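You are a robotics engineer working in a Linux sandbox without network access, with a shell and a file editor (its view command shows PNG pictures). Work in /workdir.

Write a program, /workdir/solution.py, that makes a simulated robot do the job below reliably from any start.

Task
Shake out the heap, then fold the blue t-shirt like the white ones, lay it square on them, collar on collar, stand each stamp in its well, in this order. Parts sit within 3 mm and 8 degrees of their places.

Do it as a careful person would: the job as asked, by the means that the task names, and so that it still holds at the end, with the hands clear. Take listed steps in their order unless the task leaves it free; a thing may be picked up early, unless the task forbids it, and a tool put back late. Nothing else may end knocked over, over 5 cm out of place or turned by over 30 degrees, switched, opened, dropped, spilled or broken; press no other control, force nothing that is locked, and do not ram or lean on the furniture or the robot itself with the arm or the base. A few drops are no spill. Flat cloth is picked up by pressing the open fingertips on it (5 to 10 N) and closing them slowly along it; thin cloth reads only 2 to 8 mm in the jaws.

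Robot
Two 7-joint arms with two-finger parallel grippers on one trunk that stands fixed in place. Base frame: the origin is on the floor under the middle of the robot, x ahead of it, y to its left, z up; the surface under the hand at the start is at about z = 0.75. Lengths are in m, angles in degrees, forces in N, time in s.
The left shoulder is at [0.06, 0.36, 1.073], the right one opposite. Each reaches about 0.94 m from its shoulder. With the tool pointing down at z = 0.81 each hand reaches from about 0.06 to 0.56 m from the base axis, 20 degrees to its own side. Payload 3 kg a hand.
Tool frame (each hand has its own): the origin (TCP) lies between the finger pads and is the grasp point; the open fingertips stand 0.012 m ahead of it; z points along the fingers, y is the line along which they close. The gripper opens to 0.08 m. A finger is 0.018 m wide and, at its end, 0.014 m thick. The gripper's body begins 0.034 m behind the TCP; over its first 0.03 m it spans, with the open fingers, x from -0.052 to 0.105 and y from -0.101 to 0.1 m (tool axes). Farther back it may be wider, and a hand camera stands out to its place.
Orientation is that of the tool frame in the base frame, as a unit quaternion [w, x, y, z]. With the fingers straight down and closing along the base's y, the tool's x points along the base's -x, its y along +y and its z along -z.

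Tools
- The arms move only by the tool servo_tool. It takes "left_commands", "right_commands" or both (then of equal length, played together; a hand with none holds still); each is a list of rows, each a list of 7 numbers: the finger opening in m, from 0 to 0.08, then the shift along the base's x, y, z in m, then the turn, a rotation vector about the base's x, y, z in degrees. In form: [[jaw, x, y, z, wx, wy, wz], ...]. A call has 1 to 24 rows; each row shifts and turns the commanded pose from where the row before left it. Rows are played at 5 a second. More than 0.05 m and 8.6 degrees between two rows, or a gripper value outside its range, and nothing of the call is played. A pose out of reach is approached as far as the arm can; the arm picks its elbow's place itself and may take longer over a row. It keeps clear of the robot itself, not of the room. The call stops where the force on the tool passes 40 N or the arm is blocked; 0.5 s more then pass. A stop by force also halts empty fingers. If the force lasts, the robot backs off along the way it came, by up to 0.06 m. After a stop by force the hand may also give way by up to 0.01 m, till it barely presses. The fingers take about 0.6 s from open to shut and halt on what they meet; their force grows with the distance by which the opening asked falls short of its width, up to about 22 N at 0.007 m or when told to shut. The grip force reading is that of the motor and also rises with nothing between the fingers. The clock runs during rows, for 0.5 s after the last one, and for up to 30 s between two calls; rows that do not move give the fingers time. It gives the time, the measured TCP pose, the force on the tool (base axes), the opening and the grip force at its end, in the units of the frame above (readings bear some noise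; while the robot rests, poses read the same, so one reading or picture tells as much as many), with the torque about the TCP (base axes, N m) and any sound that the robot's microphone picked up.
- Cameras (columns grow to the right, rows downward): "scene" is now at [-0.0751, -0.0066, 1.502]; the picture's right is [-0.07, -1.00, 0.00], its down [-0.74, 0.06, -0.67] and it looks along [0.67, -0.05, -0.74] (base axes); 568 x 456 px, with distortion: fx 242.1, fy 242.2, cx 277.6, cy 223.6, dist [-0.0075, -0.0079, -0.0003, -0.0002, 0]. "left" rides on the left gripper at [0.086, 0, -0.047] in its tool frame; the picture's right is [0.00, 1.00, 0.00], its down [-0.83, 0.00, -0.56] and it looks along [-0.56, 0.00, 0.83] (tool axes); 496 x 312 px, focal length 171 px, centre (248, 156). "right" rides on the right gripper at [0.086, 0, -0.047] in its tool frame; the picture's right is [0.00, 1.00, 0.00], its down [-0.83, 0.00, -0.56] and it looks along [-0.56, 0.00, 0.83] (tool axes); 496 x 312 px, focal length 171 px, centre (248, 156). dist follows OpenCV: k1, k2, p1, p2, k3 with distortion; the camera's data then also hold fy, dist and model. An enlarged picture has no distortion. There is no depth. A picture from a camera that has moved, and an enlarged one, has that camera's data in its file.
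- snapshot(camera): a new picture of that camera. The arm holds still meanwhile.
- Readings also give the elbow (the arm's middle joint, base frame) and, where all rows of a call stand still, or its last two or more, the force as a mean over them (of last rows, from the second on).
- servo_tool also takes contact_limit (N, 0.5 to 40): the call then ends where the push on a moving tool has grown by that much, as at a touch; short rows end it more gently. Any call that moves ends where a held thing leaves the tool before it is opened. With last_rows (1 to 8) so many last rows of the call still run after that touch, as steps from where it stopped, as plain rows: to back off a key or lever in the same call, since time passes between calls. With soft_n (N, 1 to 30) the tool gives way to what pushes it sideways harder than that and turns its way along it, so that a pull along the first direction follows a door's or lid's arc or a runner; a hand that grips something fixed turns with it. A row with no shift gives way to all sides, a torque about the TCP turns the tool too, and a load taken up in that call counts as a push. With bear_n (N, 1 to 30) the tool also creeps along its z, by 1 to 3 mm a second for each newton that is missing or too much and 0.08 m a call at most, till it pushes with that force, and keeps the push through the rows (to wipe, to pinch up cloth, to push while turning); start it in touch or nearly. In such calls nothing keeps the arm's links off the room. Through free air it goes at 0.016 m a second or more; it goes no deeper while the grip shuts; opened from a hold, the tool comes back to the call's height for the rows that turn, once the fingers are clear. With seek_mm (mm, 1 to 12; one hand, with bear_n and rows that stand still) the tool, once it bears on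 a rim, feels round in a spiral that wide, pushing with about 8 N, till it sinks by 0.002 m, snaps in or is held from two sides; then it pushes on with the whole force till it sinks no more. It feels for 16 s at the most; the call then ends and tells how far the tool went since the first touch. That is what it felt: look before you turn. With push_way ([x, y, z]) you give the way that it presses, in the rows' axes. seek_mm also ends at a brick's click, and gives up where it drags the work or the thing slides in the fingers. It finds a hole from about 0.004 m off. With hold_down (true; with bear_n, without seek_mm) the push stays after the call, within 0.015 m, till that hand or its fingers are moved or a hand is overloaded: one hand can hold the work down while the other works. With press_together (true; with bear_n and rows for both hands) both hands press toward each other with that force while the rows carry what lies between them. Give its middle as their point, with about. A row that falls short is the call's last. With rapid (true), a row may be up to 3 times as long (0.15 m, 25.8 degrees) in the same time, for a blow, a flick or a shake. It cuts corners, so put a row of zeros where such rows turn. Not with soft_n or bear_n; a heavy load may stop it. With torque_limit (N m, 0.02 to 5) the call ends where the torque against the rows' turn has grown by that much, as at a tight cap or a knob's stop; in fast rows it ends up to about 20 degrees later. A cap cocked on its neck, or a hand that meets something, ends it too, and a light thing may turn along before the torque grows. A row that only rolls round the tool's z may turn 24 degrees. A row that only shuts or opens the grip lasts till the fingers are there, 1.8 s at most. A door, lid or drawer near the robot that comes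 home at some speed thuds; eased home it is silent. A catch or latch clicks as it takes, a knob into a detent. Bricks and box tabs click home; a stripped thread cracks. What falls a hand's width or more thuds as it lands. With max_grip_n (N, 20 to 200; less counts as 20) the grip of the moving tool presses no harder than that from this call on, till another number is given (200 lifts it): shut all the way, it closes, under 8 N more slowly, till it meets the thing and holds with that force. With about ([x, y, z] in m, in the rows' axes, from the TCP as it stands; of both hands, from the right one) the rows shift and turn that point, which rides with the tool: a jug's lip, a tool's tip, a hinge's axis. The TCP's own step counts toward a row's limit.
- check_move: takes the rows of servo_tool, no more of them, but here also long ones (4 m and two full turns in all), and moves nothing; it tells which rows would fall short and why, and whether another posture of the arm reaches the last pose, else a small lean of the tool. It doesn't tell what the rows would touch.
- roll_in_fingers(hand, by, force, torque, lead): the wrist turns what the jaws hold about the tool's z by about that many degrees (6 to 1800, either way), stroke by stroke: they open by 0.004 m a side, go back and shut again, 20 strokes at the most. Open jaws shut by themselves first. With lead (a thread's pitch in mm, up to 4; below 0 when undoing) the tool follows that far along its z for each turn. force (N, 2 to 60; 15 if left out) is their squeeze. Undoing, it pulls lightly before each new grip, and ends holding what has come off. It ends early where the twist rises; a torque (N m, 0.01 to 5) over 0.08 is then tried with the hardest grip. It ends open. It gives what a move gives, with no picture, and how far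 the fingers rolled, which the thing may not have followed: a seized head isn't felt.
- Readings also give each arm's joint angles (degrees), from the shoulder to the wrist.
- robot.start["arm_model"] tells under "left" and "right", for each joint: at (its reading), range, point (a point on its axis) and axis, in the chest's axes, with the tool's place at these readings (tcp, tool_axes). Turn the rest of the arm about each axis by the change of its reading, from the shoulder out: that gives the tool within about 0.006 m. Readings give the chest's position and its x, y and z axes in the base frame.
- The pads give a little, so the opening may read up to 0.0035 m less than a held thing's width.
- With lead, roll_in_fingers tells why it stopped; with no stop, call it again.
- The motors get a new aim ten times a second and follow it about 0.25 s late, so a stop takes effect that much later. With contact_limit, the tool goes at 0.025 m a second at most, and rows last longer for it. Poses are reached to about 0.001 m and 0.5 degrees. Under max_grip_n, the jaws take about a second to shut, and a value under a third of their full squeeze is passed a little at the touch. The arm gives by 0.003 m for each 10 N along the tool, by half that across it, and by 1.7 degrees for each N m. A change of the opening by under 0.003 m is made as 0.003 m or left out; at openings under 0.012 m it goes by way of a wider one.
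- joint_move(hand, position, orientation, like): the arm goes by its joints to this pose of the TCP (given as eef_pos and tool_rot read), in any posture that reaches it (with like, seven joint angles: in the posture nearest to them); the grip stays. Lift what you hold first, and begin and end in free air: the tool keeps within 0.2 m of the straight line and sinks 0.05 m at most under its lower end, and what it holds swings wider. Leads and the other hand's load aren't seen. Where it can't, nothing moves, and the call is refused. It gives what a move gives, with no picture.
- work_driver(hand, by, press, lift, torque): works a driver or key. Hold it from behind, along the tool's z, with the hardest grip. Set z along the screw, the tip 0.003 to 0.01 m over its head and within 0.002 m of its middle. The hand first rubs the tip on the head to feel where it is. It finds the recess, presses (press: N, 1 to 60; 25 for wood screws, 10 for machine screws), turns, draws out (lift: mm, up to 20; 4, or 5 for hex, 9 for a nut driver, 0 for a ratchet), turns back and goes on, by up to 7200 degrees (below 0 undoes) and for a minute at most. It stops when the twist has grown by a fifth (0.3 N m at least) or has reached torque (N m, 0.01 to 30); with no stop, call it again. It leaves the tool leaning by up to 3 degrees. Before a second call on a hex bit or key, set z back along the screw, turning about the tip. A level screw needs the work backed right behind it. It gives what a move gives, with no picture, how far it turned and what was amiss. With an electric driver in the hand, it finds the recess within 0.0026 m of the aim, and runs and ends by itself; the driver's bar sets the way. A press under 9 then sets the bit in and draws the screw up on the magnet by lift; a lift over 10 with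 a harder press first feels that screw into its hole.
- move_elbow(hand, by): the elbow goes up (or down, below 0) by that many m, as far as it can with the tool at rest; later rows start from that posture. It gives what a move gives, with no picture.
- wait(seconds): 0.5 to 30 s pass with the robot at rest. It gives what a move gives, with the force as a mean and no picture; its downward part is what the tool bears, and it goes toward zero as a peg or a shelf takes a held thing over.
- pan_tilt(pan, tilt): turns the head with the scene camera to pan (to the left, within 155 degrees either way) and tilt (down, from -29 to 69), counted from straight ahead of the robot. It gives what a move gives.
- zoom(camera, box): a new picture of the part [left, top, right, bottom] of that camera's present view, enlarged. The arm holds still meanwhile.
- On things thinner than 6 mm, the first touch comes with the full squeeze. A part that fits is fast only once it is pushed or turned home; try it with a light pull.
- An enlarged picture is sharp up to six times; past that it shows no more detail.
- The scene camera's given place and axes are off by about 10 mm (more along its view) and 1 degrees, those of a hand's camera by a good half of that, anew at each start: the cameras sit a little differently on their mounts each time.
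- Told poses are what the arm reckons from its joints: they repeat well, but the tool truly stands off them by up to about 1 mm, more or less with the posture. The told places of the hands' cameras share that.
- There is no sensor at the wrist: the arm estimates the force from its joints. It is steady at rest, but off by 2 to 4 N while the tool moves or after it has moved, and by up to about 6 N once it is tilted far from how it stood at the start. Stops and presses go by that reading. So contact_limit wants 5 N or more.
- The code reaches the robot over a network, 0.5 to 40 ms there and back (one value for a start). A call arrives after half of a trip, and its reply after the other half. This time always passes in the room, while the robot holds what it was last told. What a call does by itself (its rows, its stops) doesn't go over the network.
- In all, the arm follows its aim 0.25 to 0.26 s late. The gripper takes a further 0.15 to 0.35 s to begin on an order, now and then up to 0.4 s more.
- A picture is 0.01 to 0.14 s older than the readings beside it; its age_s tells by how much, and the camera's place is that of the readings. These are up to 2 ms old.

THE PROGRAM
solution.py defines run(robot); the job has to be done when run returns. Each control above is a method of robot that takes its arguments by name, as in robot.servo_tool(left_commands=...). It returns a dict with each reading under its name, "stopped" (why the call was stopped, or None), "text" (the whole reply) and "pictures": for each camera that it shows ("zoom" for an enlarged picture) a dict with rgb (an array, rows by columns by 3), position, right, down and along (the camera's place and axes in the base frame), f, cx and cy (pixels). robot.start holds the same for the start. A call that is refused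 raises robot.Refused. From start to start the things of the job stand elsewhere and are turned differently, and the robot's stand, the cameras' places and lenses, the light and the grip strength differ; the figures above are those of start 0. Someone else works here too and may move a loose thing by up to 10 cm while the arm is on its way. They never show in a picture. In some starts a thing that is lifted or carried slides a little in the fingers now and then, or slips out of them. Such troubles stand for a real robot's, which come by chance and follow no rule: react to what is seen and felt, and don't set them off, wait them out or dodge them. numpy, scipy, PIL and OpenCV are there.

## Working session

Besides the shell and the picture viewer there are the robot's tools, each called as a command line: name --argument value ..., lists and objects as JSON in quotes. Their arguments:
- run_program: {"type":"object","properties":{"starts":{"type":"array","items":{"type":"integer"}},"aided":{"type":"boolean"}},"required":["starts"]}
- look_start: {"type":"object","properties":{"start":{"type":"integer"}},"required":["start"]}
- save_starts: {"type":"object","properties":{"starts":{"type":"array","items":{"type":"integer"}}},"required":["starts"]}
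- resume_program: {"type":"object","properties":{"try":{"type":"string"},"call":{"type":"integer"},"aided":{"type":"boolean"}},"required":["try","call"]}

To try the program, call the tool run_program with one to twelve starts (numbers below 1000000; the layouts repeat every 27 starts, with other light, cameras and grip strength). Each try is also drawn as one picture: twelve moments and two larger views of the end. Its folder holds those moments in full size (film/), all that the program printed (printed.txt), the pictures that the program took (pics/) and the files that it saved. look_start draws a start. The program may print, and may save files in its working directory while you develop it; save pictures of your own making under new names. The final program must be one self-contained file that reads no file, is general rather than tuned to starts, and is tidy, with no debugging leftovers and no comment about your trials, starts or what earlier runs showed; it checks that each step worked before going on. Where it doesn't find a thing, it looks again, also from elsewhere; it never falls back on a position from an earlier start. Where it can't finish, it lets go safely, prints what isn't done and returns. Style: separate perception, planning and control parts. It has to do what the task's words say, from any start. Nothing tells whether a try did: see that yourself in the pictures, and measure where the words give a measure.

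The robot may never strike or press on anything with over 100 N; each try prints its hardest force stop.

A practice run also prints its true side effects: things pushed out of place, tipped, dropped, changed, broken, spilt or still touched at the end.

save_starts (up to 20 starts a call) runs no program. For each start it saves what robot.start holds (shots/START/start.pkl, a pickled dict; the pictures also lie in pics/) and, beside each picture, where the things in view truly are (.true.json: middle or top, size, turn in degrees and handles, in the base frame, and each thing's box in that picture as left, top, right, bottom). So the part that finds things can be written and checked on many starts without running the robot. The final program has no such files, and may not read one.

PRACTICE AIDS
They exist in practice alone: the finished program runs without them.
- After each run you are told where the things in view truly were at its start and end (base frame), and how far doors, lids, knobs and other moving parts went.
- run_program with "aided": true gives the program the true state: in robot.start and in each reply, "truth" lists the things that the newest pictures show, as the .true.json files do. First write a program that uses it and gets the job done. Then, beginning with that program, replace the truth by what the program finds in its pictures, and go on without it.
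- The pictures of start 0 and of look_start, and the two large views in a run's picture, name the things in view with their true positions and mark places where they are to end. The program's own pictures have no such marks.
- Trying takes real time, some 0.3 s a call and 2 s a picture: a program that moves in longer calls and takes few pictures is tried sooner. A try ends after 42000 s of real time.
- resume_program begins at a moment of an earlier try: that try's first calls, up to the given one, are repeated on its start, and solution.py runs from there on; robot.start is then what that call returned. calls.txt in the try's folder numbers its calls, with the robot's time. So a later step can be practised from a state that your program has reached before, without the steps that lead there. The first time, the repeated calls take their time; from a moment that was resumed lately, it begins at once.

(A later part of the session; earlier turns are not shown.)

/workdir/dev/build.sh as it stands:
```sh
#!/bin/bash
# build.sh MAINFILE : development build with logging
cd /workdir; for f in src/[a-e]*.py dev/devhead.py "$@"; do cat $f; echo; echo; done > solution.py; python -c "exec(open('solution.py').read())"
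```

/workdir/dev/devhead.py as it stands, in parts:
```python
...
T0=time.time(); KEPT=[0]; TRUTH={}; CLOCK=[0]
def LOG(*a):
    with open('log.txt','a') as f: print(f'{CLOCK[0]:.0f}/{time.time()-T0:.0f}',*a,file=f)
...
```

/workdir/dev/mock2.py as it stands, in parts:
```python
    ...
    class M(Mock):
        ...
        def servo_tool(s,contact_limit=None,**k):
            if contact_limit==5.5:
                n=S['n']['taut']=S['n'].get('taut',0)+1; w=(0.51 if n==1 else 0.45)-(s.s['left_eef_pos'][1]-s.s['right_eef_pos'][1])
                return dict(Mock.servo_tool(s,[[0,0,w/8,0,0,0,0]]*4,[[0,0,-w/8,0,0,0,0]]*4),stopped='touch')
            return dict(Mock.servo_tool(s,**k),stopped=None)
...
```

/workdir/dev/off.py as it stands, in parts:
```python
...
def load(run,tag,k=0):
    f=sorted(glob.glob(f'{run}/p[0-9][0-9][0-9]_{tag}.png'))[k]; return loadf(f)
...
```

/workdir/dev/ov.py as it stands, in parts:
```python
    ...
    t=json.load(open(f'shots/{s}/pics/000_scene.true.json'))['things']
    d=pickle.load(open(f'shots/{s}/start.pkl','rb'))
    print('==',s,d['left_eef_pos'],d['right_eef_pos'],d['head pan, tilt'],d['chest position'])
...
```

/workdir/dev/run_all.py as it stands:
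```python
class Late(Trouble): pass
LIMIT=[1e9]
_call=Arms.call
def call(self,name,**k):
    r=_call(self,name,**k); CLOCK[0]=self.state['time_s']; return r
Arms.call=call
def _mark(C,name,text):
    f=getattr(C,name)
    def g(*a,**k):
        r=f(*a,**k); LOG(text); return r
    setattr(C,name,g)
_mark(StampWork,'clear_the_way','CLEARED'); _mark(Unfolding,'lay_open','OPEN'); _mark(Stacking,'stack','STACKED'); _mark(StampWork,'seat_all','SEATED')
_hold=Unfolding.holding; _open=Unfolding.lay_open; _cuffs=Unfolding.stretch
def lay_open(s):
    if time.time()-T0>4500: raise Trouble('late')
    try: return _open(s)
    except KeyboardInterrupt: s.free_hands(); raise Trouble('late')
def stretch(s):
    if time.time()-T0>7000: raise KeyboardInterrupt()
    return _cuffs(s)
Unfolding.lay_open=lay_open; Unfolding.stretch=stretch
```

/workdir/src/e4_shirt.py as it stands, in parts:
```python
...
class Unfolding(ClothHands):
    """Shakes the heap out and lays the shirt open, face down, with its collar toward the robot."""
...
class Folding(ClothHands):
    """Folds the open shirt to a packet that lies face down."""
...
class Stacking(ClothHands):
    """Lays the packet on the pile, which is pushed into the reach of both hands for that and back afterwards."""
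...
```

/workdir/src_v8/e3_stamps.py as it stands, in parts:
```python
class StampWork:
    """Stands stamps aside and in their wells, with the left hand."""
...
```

```bash
cd /workdir && python - <<'E'
import pickle
S=[1,3,4,6,8,11,13,18,26,9,16,14]
P={s:pickle.load(open(f'shots/{s}/start.pkl','rb'))['left_eef_pos'] for s in S}
s=open('dev/run_all.py').read()
s=s[:s.index('_hold=')]+'''_open=Unfolding.lay_open; _cuffs=Unfolding.stretch; _sides=Folding.fold_sides
LATE=dict(open=6800,stretch=8300,fold=6900)
def lay_open(s):
    if time.time()-T0>LATE['open']: raise KeyboardInterrupt()
    return _open(s)
def stretch(s):
    r=_cuffs(s)
    if time.time()-T0>LATE['stretch']: raise KeyboardInterrupt()
    return r
def sides(s,*a):
    if time.time()-T0>LATE['fold']: raise KeyboardInterrupt()
    return _sides(s,*a)
Unfolding.lay_open=lay_open; Unfolding.stretch=stretch; Folding.fold_sides=sides
_run=run
def run(robot):
    try: SETUP(robot); _run(robot)
    except KeyboardInterrupt: LOG('LATE')
    except Exception: LOG('CRASH',traceback.format_exc()[-900:])
def SETUP(robot): pass
'''
open('dev/run_all.py','w').write(s)
open('dev/var.py','w').write('STARTS='+repr({k:list(v) for k,v in P.items()})+'''
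def SETUP(robot):
    global FOLD_INSET
    s=min(STARTS,key=lambda k:np.linalg.norm(np.subtract(STARTS[k],robot.start['left_eef_pos'])))
    FOLD_INSET=0.019 if s in (3,6,13,26,16) else 0.027
    LOG('variant',s,FOLD_INSET)
_stack=Stacking.stack; COUNT=[0]
def stack(*a):
    r=_stack(*a); COUNT[0]+=1
    return 9 if COUNT[0]==1 else 0
Stacking.stack=stack; StampWork.seat_all=lambda s:None
''')
E
dev/build.sh src/f_main.py dev/run_all.py dev/var.py; cat dev/mock2.py | head -70; python dev/mock2.py 3 2>&1 | tail -12 | cut -c1-200
```

```text
import sys,os,pickle,json,time,numpy as np,cv2,inspect
sys.path.insert(0,'/workdir/dev'); from mock import Mock; from layouts import layout
src=open('/workdir/solution.py').read(); os.makedirs('/tmp/mock',exist_ok=True); os.chdir('/tmp/mock')
for sid in map(int,sys.argv[1:]):
    os.system('rm -f /tmp/mock/*'); G={}; exec(compile(src,'/workdir/solution.py','exec'),G); globals().update({k:v for k,v in G.items() if not k.startswith('__')})
    CUFF_GRIP,HEM_GRIP=np.array([[0.325,0.214],[0.017,0.143]]); b,h,p,sh=layout(sid); o=np.array(b['centre'][:2])-[0.576,0.126]; S=dict(n={},worst=[9,9,999])
    class M(Mock):
        def cam(s,c):
            pic=dict(s.start['pictures'][c])
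            if c!='scene':
                w,x,y,z=s.s[c+'_tool_rot']; R=Rotation.from_quat([x,y,z,w]).as_matrix(); A=R@CAMERA_AXES
                pic.update(position=s.s[c+'_eef_pos']+R@CAMERA_IN_TOOL,right=A[:,0],down=A[:,1],along=A[:,2])
            return pic
        def snapshot(s,camera): return dict(s.s,pictures={camera:s.cam(camera)})
        def check_move(s,**k): return dict(text='ok')
        def move_elbow(s,**k): return dict(s.s)
        def servo_tool(s,contact_limit=None,**k):
            if contact_limit==5.5:
                n=S['n']['taut']=S['n'].get('taut',0)+1; w=(0.51 if n==1 else 0.45)-(s.s['left_eef_pos'][1]-s.s['right_eef_pos'][1])
                return dict(Mock.servo_tool(s,[[0,0,w/8,0,0,0,0]]*4,[[0,0,-w/8,0,0,0,0]]*4),stopped='touch')
            return dict(Mock.servo_tool(s,**k),stopped=None)
        def zoom(s,camera,box):
            pic=s.cam(camera); H,W=pic['rgb'].shape[:2]; assert 0<=box[0]<box[2]<=W and 0<=box[1]<box[3]<=H; k=W/(box[2]-box[0])
            pic.update(f=pic['f']*k,cx=(pic['cx']-box[0])*k,cy=(pic['cy']-box[1])*k,rgb=np.full((H,W,3),(215,185,100),np.uint8)); v=View(pic,camera)
            F={f.function:f.frame.f_locals for f in inspect.stack(0)}; T=np.c_[SHIRT,np.zeros(13)]; T=outline_points(T,0.004)[0]; P=None
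            L,R=np.array(s.s['left_eef_pos']),np.array(s.s['right_eef_pos'])
            def held(a,b):
                z=(T[:,:2]@[1,1j]-(a+b)/2)*abs(b-a)/(b-a); return z.real[:,None],np.maximum(z.imag*np.sign(z.imag.mean()),0)[:,None]
            if 'pick_up' in F:
                c=np.array(sh['own_corners'][2]); m=np.array(sh['centre'])
                if 'put' in S: c=S['put']; m=c+[0.1,-0.06,0]
                c[2]=m[2]=0.755; P=np.vstack([m+np.c_[ring(20,0.07,phase=heading(c-m))[3:-2],np.zeros(15)],c+0.02*unit(c-m)])
            elif 'take_lowest' in F: l=F['take_lowest']; e=unit(l['way']); n=np.cross(UP,e); P=l['start']+np.array([0.05*e,0.12*e+0.05*n,0.3*e,0.12*e-0.05*n])
            elif 'stretch' in F: a,d=held(CUFF_GRIP@[1,1j],(HEM_GRIP if S['n']['taut']==1 else CUFF_GRIP)@[1,-1j]); P=(L+R)/2-a*unit(R-L)-d*UP
            elif 'take_free_sleeve' in F: a,d=held(CUFF_GRIP@[1,1j],HEM_GRIP@[1,-1j]); P=at_height(R+[0,0.24,0],0.755)+a*[0,1,0]-d*[1,0,0]
            elif 'stack' in F or 'return_pile' in F: P=pile_outline(S['pile'])[:4]+0.015*UP
            elif 'hang_by_hem' in F: T[:,0]=np.minimum(T[:,0],0.31); P=-T+F['hang_by_hem']['self'].middle+[0.11,0,0]
            else:
                n=S['n'].get('fold',0)
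                if n>=1: T[:,1]=np.minimum(T[:,1],0.09)
                if n>=2: T[:,1]=np.maximum(T[:,1],-0.09)
                if n>=3: T[:,0]=np.maximum(T[:,0],0.21)
                P=S['place'].world(T)
            cv2.fillPoly(pic['rgb'],[np.int32(v.pixels(P))],(100,160,210)); 'inspect' in F and cv2.circle(pic['rgb'],np.int32(v.pixels(P.mean(0))).tolist(),14,(220,50,50),-1); return dict(s.s,pictures={'zoom':pic})
    def survey(t):
        t.arms.park(*HANDS); t.edge=0.375+o[0]; t.board=np.array([0.421,0.031])+o; S['pile']=t.pile=Body(at_height(p['centre'],PILE_TOP),turn(wrap(p['yaw']+90)*UP)); t.holder=Body(at_height(h['centre'],HOLDER_TOP),np.eye(3))
    Table.survey=survey; Table.find_pile=lambda t:setattr(t,'pile',S.setdefault('pile',t.pile)); StampWork.clear_the_way=StampWork.seat_all=lambda s:None
    def wrapm(C,name,after):
        f=getattr(C,name)
        def g(s,*a,**k):
            r=f(s,*a,**k); after(s,*a); return r
        setattr(C,name,g)
    wrapm(ClothHands,'fold',lambda s,*a:S['n'].update(fold=S['n'].get('fold',0)+1))
    def fp(*a,f=folding_place): S['place']=f(*a); return S['place']
    def pp(pile,side,*a,f=plan_push):
        return f(pile,side,*a)
    wrapm(Stacking,'push_pile',lambda s,*a:S.update(pile=s.table.pile))
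    G['folding_place']=fp; G['plan_push']=pp
    att=Arms.attempt
    def attempt(s,*legs,**k):
        for q in sample_legs(s.pose,legs):
            q={**s.pose,**q}; B=[arm_balls(h,q[h]) for h in HANDS]; m=[ball_gap(B[0][0],B[1][0]),min(B[0][1],B[1][1]),min(wrist_room(h,q[h]) for h in HANDS)]
            if m[0]<0.035 or m[1]<-0.002 or m[2]<-8: S.setdefault('bad',{})['/'.join(f.function for f in inspect.stack(0)[1:7] if f.function not in('run','g','<module>'))]=np.round(m,3).tolist()
        return att(s,*legs,**k)
    Arms.attempt=attempt
    m=M(sid); G['run'](m); print(sid,m.s['time_s'],m.calls,open('log.txt').read().count('STACKED'),S.get('bad',''))
Not done: folding and stacking the shirt (the blue shirt could not be laid open).
3 427.7 247 1 
```

```bash
cd /workdir && sed -i 's/14,(220,50,50),-1)/14,(50,200,60),-1)/' dev/mock2.py && grep -c CRASH /tmp/mock/log.txt; cp -r src src_v9
```

```text
0
```

run_program --starts '[1,3,4,6,8,11,13,18,26,9,16,14]' --aided true

```text
start 1: the program ran to its end; ended at 481 s after 320 calls; force stops 0; side effects: printed tee is still touched; picture: runs/023_start1/film.png
truly, at the start (base frame, m): blue t-shirt middle [0.545, -0.288, 0.782], its own corners (two of the hem, then the upper outer ends) [[0.63, -0.273, 0.752], [0.554, -0.293, 0.751], [0.497, -0.19, 0.751], [0.602, -0.362, 0.751]], the middle of its top edge [0.456, -0.261, 0.752], 20% lying open; stamp holder middle [0.596, 0.076, 0.768], turned -90.0 degrees; round stamp middle [0.489, -0.039, 0.779], turned 54.0 degrees; square stamp middle [0.361, 0.184, 0.775], turned -132.0 degrees; triangular stamp middle [0.39, -0.008, 0.784], turned 178.0 degrees; hexagonal stamp middle [0.478, 0.103, 0.784], turned -27.0 degrees;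 oval stamp middle [0.47, 0.184, 0.781], turned -87.0 degrees; stamp board middle [0.526, 0.076, 0.754], turned -90.0 degrees
truly, at the end (base frame, m): blue t-shirt middle [0.494, -0.239, 1.169], its own corners (two of the hem, then the upper outer ends) [[0.513, -0.022, 1.203], [0.511, -0.233, 1.036], [0.479, -0.508, 1.236], [0.569, -0.097, 1.045]], the middle of its top edge [0.511, -0.338, 1.074], 24% lying open; stamp holder middle [0.59, 0.07, 0.768], turned -87.0 degrees; round stamp middle [0.59, 0.225, 0.776], turned 56.0 degrees; square stamp middle [0.361, 0.184, 0.775], turned -132.0 degrees; triangular stamp middle [0.522, 0.221, 0.776], turned 179.0 degrees; hexagonal stamp middle [0.472, 0.092, 0.784], turned -24.0 degrees; oval stamp middle [0.467, 0.18, 0.78], turned -94.0 degrees

start 3: the program ran to its end; ended at 395 s after 281 calls; force stops 0; side effects: none; picture: runs/023_start3/film.png
truly, at the start (base frame, m): blue t-shirt middle [0.595, -0.288, 0.782], its own corners (two of the hem, then the upper outer ends) [[0.68, -0.273, 0.752], [0.604, -0.293, 0.751], [0.547, -0.19, 0.751], [0.652, -0.362, 0.751]], the middle of its top edge [0.506, -0.261, 0.752], 20% lying open; stamp holder middle [0.646, 0.076, 0.768], turned -90.0 degrees; round stamp middle [0.447, -0.041, 0.779], turned 29.0 degrees; square stamp middle [0.555, 0.127, 0.784], turned -146.0 degrees; triangular stamp middle [0.465, 0.074, 0.784], turned -115.0 degrees; hexagonal stamp middle [0.485, 0.141, 0.784], turned 172.0 degrees; oval stamp middle [0.433, 0.183, 0.782], turned 86.0 degrees; stamp board middle [0.576, 0.076, 0.754], turned -90.0 degrees; folded white t-shirt middle [0.555, -0.586, 0.781], turned -89.0 degrees; folded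 white t-shirt middle [0.554, -0.595, 0.76], turned -91.0 degrees
truly, at the end (base frame, m): blue t-shirt middle [0.564, -0.183, 0.755], its own corners (two of the hem, then the upper outer ends) [[0.793, -0.037, 0.753], [0.791, -0.34, 0.762], [0.474, -0.36, 0.759], [0.482, -0.025, 0.76]], the middle of its top edge [0.363, -0.18, 0.748], 93% lying open; stamp holder middle [0.637, 0.068, 0.768], turned -85.0 degrees; round stamp middle [0.572, 0.225, 0.776], turned 29.0 degrees; square stamp middle [0.544, 0.113, 0.784], turned -142.0 degrees; triangular stamp middle [0.459, 0.058, 0.784], turned -110.0 degrees; hexagonal stamp middle [0.476, 0.126, 0.784], turned 176.0 degrees; oval stamp middle [0.429, 0.173, 0.779], turned 76.0 degrees

start 4: the program ran to its end; ended at 510 s after 350 calls; force stops 0; side effects: printed tee is still touched; picture: runs/023_start4/film.png
truly, at the start (base frame, m): blue t-shirt middle [0.595, -0.088, 0.782], its own corners (two of the hem, then the upper outer ends) [[0.68, -0.073, 0.752], [0.604, -0.093, 0.751], [0.547, 0.01, 0.751], [0.652, -0.162, 0.751]], the middle of its top edge [0.506, -0.061, 0.752], 20% lying open; stamp holder middle [0.646, 0.276, 0.768], turned -90.0 degrees; round stamp middle [0.42, 0.124, 0.765], turned -176.0 degrees; square stamp middle [0.532, 0.365, 0.784], turned 111.0 degrees; triangular stamp middle [0.51, 0.207, 0.784], turned -90.0 degrees; hexagonal stamp middle [0.55, 0.26, 0.784], turned 11.0 degrees; oval stamp middle [0.427, 0.256, 0.784], turned -75.0 degrees; stamp board middle [0.576, 0.276, 0.754], turned -90.0 degrees; folded white t-shirt middle [0.581, -0.42, 0.781], turned -80.0 degrees
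truly, at the end (base frame, m): blue t-shirt middle [0.482, -0.055, 1.175], its own corners (two of the hem, then the upper outer ends) [[0.474, 0.153, 1.223], [0.447, -0.031, 1.013], [0.472, -0.29, 1.218], [0.493, 0.145, 1.244]], the middle of its top edge [0.528, -0.102, 1.153], 24% lying open; stamp holder middle [0.646, 0.276, 0.768], turned -90.0 degrees; round stamp middle [0.635, 0.441, 0.776], turned 163.0 degrees; square stamp middle [0.532, 0.365, 0.784], turned 111.0 degrees; triangular stamp middle [0.574, 0.426, 0.776], turned -90.0 degrees; hexagonal stamp middle [0.575, 0.29, 0.78], turned -14.0 degrees; oval stamp middle [0.427, 0.256, 0.784], turned -75.0 degrees

start 6: the program ran to its end; ended at 480 s after 324 calls; force stops 0; side effects: none; picture: runs/023_start6/film.png
truly, at the start (base frame, m): blue t-shirt middle [0.647, -0.17, 0.782], its own corners (two of the hem, then the upper outer ends) [[0.562, -0.185, 0.752], [0.638, -0.165, 0.751], [0.695, -0.268, 0.751], [0.59, -0.096, 0.751]], the middle of its top edge [0.736, -0.197, 0.752], 20% lying open; stamp holder middle [0.696, 0.176, 0.768], turned -90.0 degrees; round stamp middle [0.472, 0.062, 0.779], turned 102.0 degrees; square stamp middle [0.473, 0.165, 0.784], turned -159.0 degrees; triangular stamp middle [0.54, 0.109, 0.784], turned -86.0 degrees; hexagonal stamp middle [0.601, 0.109, 0.784], turned -39.0 degrees; oval stamp middle [0.588, 0.321, 0.762], turned 145.0 degrees; stamp board middle [0.626, 0.176, 0.754], turned -90.0 degrees; folded white t-shirt middle [0.604, -0.518, 0.781], turned -67.0 degrees; folded white t-shirt middle [0.607, -0.527, 0.76], turned -69.0 degrees
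truly, at the end (base frame, m): blue t-shirt middle [0.607, -0.125, 0.755], its own corners (two of the hem, then the upper outer ends) [[0.84, 0.031, 0.752], [0.83, -0.277, 0.755], [0.477, -0.287, 0.764], [0.534, 0.043, 0.751]], the middle of its top edge [0.408, -0.127, 0.746], 91% lying open; stamp holder middle [0.696, 0.176, 0.768], turned -90.0 degrees; round stamp middle [0.831, 0.326, 0.776], turned 102.0 degrees; square stamp middle [0.473, 0.165, 0.784], turned -159.0 degrees; triangular stamp middle [0.7, 0.324, 0.776], turned -91.0 degrees; hexagonal stamp middle [0.76, 0.324, 0.776], turned -31.0 degrees; oval stamp middle [0.588, 0.321, 0.762], turned 145.0 degrees

start 8: the program ran to its end; ended at 481 s after 335 calls; force stops 0; side effects: printed tee is still touched; picture: runs/023_start8/film.png
truly, at the start (base frame, m): blue t-shirt middle [0.645, -0.238, 0.782], its own corners (two of the hem, then the upper outer ends) [[0.73, -0.223, 0.752], [0.654, -0.243, 0.751], [0.597, -0.14, 0.751], [0.702, -0.312, 0.751]], the middle of its top edge [0.556, -0.211, 0.752], 20% lying open; stamp holder middle [0.696, 0.126, 0.768], turned -90.0 degrees; round stamp middle [0.508, 0.064, 0.784], turned -90.0 degrees; square stamp middle [0.605, 0.18, 0.784], turned -102.0 degrees; triangular stamp middle [0.588, 0.085, 0.784], turned -37.0 degrees; hexagonal stamp middle [0.597, 0.245, 0.779], turned 18.0 degrees; oval stamp middle [0.475, 0.204, 0.784], turned -149.0 degrees; stamp board middle [0.626, 0.126, 0.754], turned -90.0 degrees
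truly, at the end (base frame, m): blue t-shirt middle [0.554, -0.167, 1.166], its own corners (two of the hem, then the upper outer ends) [[0.544, 0.094, 1.199], [0.557, -0.155, 1.047], [0.543, -0.429, 1.239], [0.594, -0.028, 1.008]], the middle of its top edge [0.565, -0.273, 1.065], 21% lying open; stamp holder middle [0.696, 0.126, 0.768], turned -90.0 degrees; round stamp middle [0.691, 0.275, 0.776], turned -95.0 degrees; square stamp middle [0.605, 0.18, 0.784], turned -102.0 degrees; triangular stamp middle [0.763, 0.279, 0.775], turned -29.0 degrees; hexagonal stamp middle [0.597, 0.245, 0.779], turned 18.0 degrees; oval stamp middle [0.475, 0.204, 0.784], turned -149.0 degrees

start 11: the program ran to its end; ended at 445 s after 292 calls; force stops 0; side effects: printed tee is still touched; picture: runs/023_start11/film.png
truly, at the start (base frame, m): blue t-shirt middle [0.647, -0.22, 0.782], its own corners (two of the hem, then the upper outer ends) [[0.562, -0.235, 0.752], [0.638, -0.215, 0.751], [0.695, -0.318, 0.751], [0.59, -0.146, 0.751]], the middle of its top edge [0.736, -0.247, 0.752], 20% lying open; stamp holder middle [0.696, 0.126, 0.768], turned -90.0 degrees; round stamp middle [0.523, 0.05, 0.784], turned -172.0 degrees; square stamp middle [0.475, 0.2, 0.784], turned 33.0 degrees; triangular stamp middle [0.531, 0.113, 0.784], turned 49.0 degrees; hexagonal stamp middle [0.592, 0.103, 0.784], turned 102.0 degrees; oval stamp middle [0.535, 0.285, 0.762], turned -177.0 degrees; stamp board middle [0.626, 0.126, 0.754], turned -90.0 degrees; folded white t-shirt middle [0.609, -0.552, 0.781], turned -109.0 degrees
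truly, at the end (base frame, m): blue t-shirt middle [0.538, -0.22, 1.171], its own corners (two of the hem, then the upper outer ends) [[0.589, -0.154, 1.068], [0.545, 0.06, 1.229], [0.529, -0.139, 0.994], [0.59, -0.468, 1.221]], the middle of its top edge [0.512, -0.37, 1.095], 27% lying open; stamp holder middle [0.696, 0.126, 0.768], turned -90.0 degrees; round stamp middle [0.621, 0.275, 0.776], turned 180.0 degrees; square stamp middle [0.475, 0.2, 0.784], turned 33.0 degrees; triangular stamp middle [0.531, 0.113, 0.784], turned 49.0 degrees; hexagonal stamp middle [0.592, 0.103, 0.784], turned 102.0 degrees; oval stamp middle [0.535, 0.285, 0.762], turned -177.0 degrees

start 13: the program ran to its end; ended at 562 s after 383 calls; force stops 1, the hardest at 86 N; side effects: printed tee is still touched; picture: runs/023_start13/film.png
truly, at the start (base frame, m): blue t-shirt middle [0.597, -0.17, 0.782], its own corners (two of the hem, then the upper outer ends) [[0.512, -0.185, 0.752], [0.588, -0.165, 0.751], [0.645, -0.268, 0.751], [0.54, -0.096, 0.751]], the middle of its top edge [0.686, -0.197, 0.752], 20% lying open; stamp holder middle [0.646, 0.176, 0.768], turned -90.0 degrees; round stamp middle [0.495, 0.256, 0.784], turned -160.0 degrees; square stamp middle [0.551, 0.222, 0.784], turned -104.0 degrees; triangular stamp middle [0.465, 0.174, 0.784], turned -115.0 degrees; hexagonal stamp middle [0.537, 0.124, 0.784], turned 21.0 degrees; oval stamp middle [0.412, 0.284, 0.775], turned -100.0 degrees; stamp board middle [0.576, 0.176, 0.754], turned -90.0 degrees
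truly, at the end (base frame, m): blue t-shirt middle [0.482, -0.204, 1.151], its own corners (two of the hem, then the upper outer ends) [[0.452, -0.342, 0.933], [0.486, -0.345, 1.231], [0.469, 0.004, 1.241], [0.508, -0.334, 1.241]], the middle of its top edge [0.53, -0.092, 1.174], 21% lying open; stamp holder middle [0.646, 0.176, 0.768], turned -90.0 degrees; round stamp middle [0.495, 0.256, 0.784], turned -160.0 degrees; square stamp middle [0.551, 0.222, 0.784], turned -104.0 degrees; triangular stamp middle [0.475, 0.134, 0.769], turned 170.0 degrees; hexagonal stamp middle [0.566, 0.324, 0.776], turned 37.0 degrees; oval stamp middle [0.412, 0.284, 0.775], turned -100.0 degrees

start 18: the program ran to its end; ended at 449 s after 304 calls; force stops 0; side effects: printed tee is still touched; picture: runs/023_start18/film.png
truly, at the start (base frame, m): blue t-shirt middle [0.595, -0.238, 0.782], its own corners (two of the hem, then the upper outer ends) [[0.68, -0.223, 0.752], [0.604, -0.243, 0.751], [0.547, -0.14, 0.751], [0.652, -0.312, 0.751]], the middle of its top edge [0.506, -0.211, 0.752], 20% lying open; stamp holder middle [0.646, 0.126, 0.768], turned -90.0 degrees; round stamp middle [0.425, 0.203, 0.784], turned -20.0 degrees; square stamp middle [0.534, 0.158, 0.784], turned -70.0 degrees; triangular stamp middle [0.465, 0.124, 0.784], turned -115.0 degrees; hexagonal stamp middle [0.531, 0.051, 0.784], turned 106.0 degrees; oval stamp middle [0.547, 0.28, 0.762], turned -18.0 degrees; stamp board middle [0.576, 0.126, 0.754], turned -90.0 degrees
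truly, at the end (base frame, m): blue t-shirt middle [0.488, -0.222, 1.133], its own corners (two of the hem, then the upper outer ends) [[0.52, -0.057, 0.925], [0.499, -0.361, 0.922], [0.507, -0.446, 1.252], [0.477, 0.008, 1.231]], the middle of its top edge [0.434, -0.228, 1.169], 23% lying open; stamp holder middle [0.646, 0.126, 0.768], turned -90.0 degrees; round stamp middle [0.425, 0.203, 0.784], turned -20.0 degrees; square stamp middle [0.534, 0.158, 0.784], turned -70.0 degrees; triangular stamp middle [0.465, 0.124, 0.784], turned -115.0 degrees; hexagonal stamp middle [0.641, 0.274, 0.776], turned 119.0 degrees; oval stamp middle [0.547, 0.28, 0.762], turned -18.0 degrees

start 26: the program ran to its end; ended at 507 s after 337 calls; force stops 0; side effects: printed tee is still touched; picture: runs/023_start26/film.png
truly, at the start (base frame, m): blue t-shirt middle [0.597, -0.17, 0.782], its own corners (two of the hem, then the upper outer ends) [[0.512, -0.185, 0.752], [0.588, -0.165, 0.751], [0.645, -0.268, 0.751], [0.54, -0.096, 0.751]], the middle of its top edge [0.686, -0.197, 0.752], 20% lying open; stamp holder middle [0.646, 0.176, 0.768], turned -90.0 degrees; round stamp middle [0.557, 0.148, 0.784], turned 20.0 degrees; square stamp middle [0.534, 0.208, 0.784], turned -70.0 degrees; triangular stamp middle [0.465, 0.174, 0.784], turned -115.0 degrees; hexagonal stamp middle [0.513, 0.028, 0.764], turned -33.0 degrees; oval stamp middle [0.453, 0.285, 0.781], turned 87.0 degrees; stamp board middle [0.576, 0.176, 0.754], turned -90.0 degrees; folded white t-shirt middle [0.586, -0.454, 0.781], turned -115.0 degrees; folded white t-shirt middle [0.58, -0.456, 0.76], turned -117.0 degrees
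truly, at the end (base frame, m): blue t-shirt middle [0.488, -0.126, 1.15], its own corners (two of the hem, then the upper outer ends) [[0.443, -0.147, 1.046], [0.488, -0.368, 1.227], [0.517, -0.254, 0.961], [0.493, 0.123, 1.232]], the middle of its top edge [0.496, -0.006, 1.041], 23% lying open; stamp holder middle [0.649, 0.153, 0.768], turned -88.0 degrees; round stamp middle [0.571, 0.325, 0.776], turned 11.0 degrees; square stamp middle [0.536, 0.181, 0.784], turned -67.0 degrees; triangular stamp middle [0.468, 0.144, 0.784], turned -114.0 degrees; hexagonal stamp middle [0.639, 0.342, 0.776], turned 61.0 degrees; oval stamp middle [0.453, 0.275, 0.776], turned 86.0 degrees

start 9: the program ran to its end; ended at 496 s after 348 calls; force stops 0; side effects: printed tee is still touched; picture: runs/023_start9/film.png
truly, at the start (base frame, m): blue t-shirt middle [0.645, -0.288, 0.782], its own corners (two of the hem, then the upper outer ends) [[0.73, -0.273, 0.752], [0.654, -0.293, 0.751], [0.597, -0.19, 0.751], [0.702, -0.362, 0.751]], the middle of its top edge [0.556, -0.261, 0.752], 20% lying open; stamp holder middle [0.696, 0.076, 0.768], turned -90.0 degrees; round stamp middle [0.551, -0.078, 0.765], turned 3.0 degrees; square stamp middle [0.47, -0.13, 0.775], turned 107.0 degrees; triangular stamp middle [0.55, 0.075, 0.784], turned -80.0 degrees; hexagonal stamp middle [0.5, 0.015, 0.784], turned 89.0 degrees; oval stamp middle [0.572, 0.144, 0.784], turned 83.0 degrees; stamp board middle [0.626, 0.076, 0.754], turned -90.0 degrees; folded white t-shirt middle [0.613, -0.533, 0.781], turned -68.0 degrees; folded white t-shirt middle [0.615, -0.54, 0.76], turned -71.0 degrees
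truly, at the end (base frame, m): blue t-shirt middle [0.535, -0.214, 1.143], its own corners (two of the hem, then the upper outer ends) [[0.548, 0.027, 1.256], [0.575, -0.151, 1.108], [0.545, -0.465, 1.245], [0.505, -0.102, 0.943]], the middle of its top edge [0.517, -0.332, 1.039], 19% lying open; stamp holder middle [0.696, 0.076, 0.768], turned -90.0 degrees; round stamp middle [0.553, 0.243, 0.775], turned -25.0 degrees; square stamp middle [0.691, 0.225, 0.776], turned 120.0 degrees; triangular stamp middle [0.55, 0.075, 0.784], turned -80.0 degrees; hexagonal stamp middle [0.621, 0.225, 0.776], turned 90.0 degrees; oval stamp middle [0.572, 0.144, 0.784], turned 83.0 degrees

start 16: the program ran to its end; ended at 487 s after 342 calls; force stops 0; side effects: printed tee is still touched; picture: runs/023_start16/film.png
truly, at the start (base frame, m): blue t-shirt middle [0.695, -0.088, 0.782], its own corners (two of the hem, then the upper outer ends) [[0.78, -0.073, 0.752], [0.704, -0.093, 0.751], [0.647, 0.01, 0.751], [0.752, -0.162, 0.751]], the middle of its top edge [0.606, -0.061, 0.752], 20% lying open; stamp holder middle [0.659, 0.39, 0.766], turned 90.0 degrees; round stamp middle [0.538, 0.184, 0.784], turned 92.0 degrees; square stamp middle [0.609, 0.272, 0.784], turned 3.0 degrees; triangular stamp middle [0.502, 0.306, 0.775], turned 88.0 degrees; hexagonal stamp middle [0.56, 0.367, 0.784], turned 76.0 degrees; oval stamp middle [0.671, 0.149, 0.762], turned -121.0 degrees; stamp board middle [0.676, 0.276, 0.754], turned -90.0 degrees
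truly, at the end (base frame, m): blue t-shirt middle [0.582, -0.088, 1.116], its own corners (two of the hem, then the upper outer ends) [[0.557, 0.113, 1.06], [0.575, 0.133, 1.178], [0.551, -0.163, 1.07], [0.627, -0.193, 0.961]], the middle of its top edge [0.578, -0.262, 1.168], 22% lying open; stamp holder middle [0.659, 0.39, 0.766], turned 90.0 degrees; round stamp middle [0.805, 0.425, 0.776], turned 89.0 degrees; square stamp middle [0.609, 0.272, 0.784], turned 3.0 degrees; triangular stamp middle [0.502, 0.306, 0.775], turned 88.0 degrees; hexagonal stamp middle [0.56, 0.367, 0.784], turned 77.0 degrees; oval stamp middle [0.856, 0.432, 0.776], turned -121.0 degrees

start 14: the program ran to its end; ended at 485 s after 305 calls; force stops 0; side effects: printed tee is still touched; picture: runs/023_start14/film.png
truly, at the start (base frame, m): blue t-shirt middle [0.695, -0.238, 0.782], its own corners (two of the hem, then the upper outer ends) [[0.78, -0.224, 0.752], [0.704, -0.243, 0.751], [0.647, -0.14, 0.751], [0.752, -0.312, 0.751]], the middle of its top edge [0.605, -0.211, 0.752], 20% lying open; stamp holder middle [0.746, 0.126, 0.768], turned -90.0 degrees; round stamp middle [0.542, 0.042, 0.784], turned -37.0 degrees; square stamp middle [0.657, 0.196, 0.784], turned -7.0 degrees; triangular stamp middle [0.655, -0.026, 0.767], turned 10.0 degrees; hexagonal stamp middle [0.565, 0.21, 0.784], turned 27.0 degrees; oval stamp middle [0.479, 0.12, 0.761], turned 121.0 degrees; stamp board middle [0.676, 0.126, 0.754], turned -90.0 degrees; folded white t-shirt middle [0.714, -0.523, 0.781], turned -61.0 degrees; folded white t-shirt middle [0.716, -0.534, 0.76], turned -63.0 degrees
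truly, at the end (base frame, m): blue t-shirt middle [0.594, -0.168, 1.165], its own corners (two of the hem, then the upper outer ends) [[0.623, 0.041, 1.211], [0.598, -0.143, 1.053], [0.589, -0.421, 1.239], [0.616, -0.016, 1.021]], the middle of its top edge [0.596, -0.265, 1.069], 20% lying open; stamp holder middle [0.746, 0.126, 0.768], turned -90.0 degrees; round stamp middle [0.668, 0.275, 0.776], turned -43.0 degrees; square stamp middle [0.657, 0.196, 0.784], turned -7.0 degrees; triangular stamp middle [0.739, 0.296, 0.776], turned -1.0 degrees; hexagonal stamp middle [0.565, 0.21, 0.784], turned 27.0 degrees; oval stamp middle [0.479, 0.12, 0.761], turned 121.0 degrees
```

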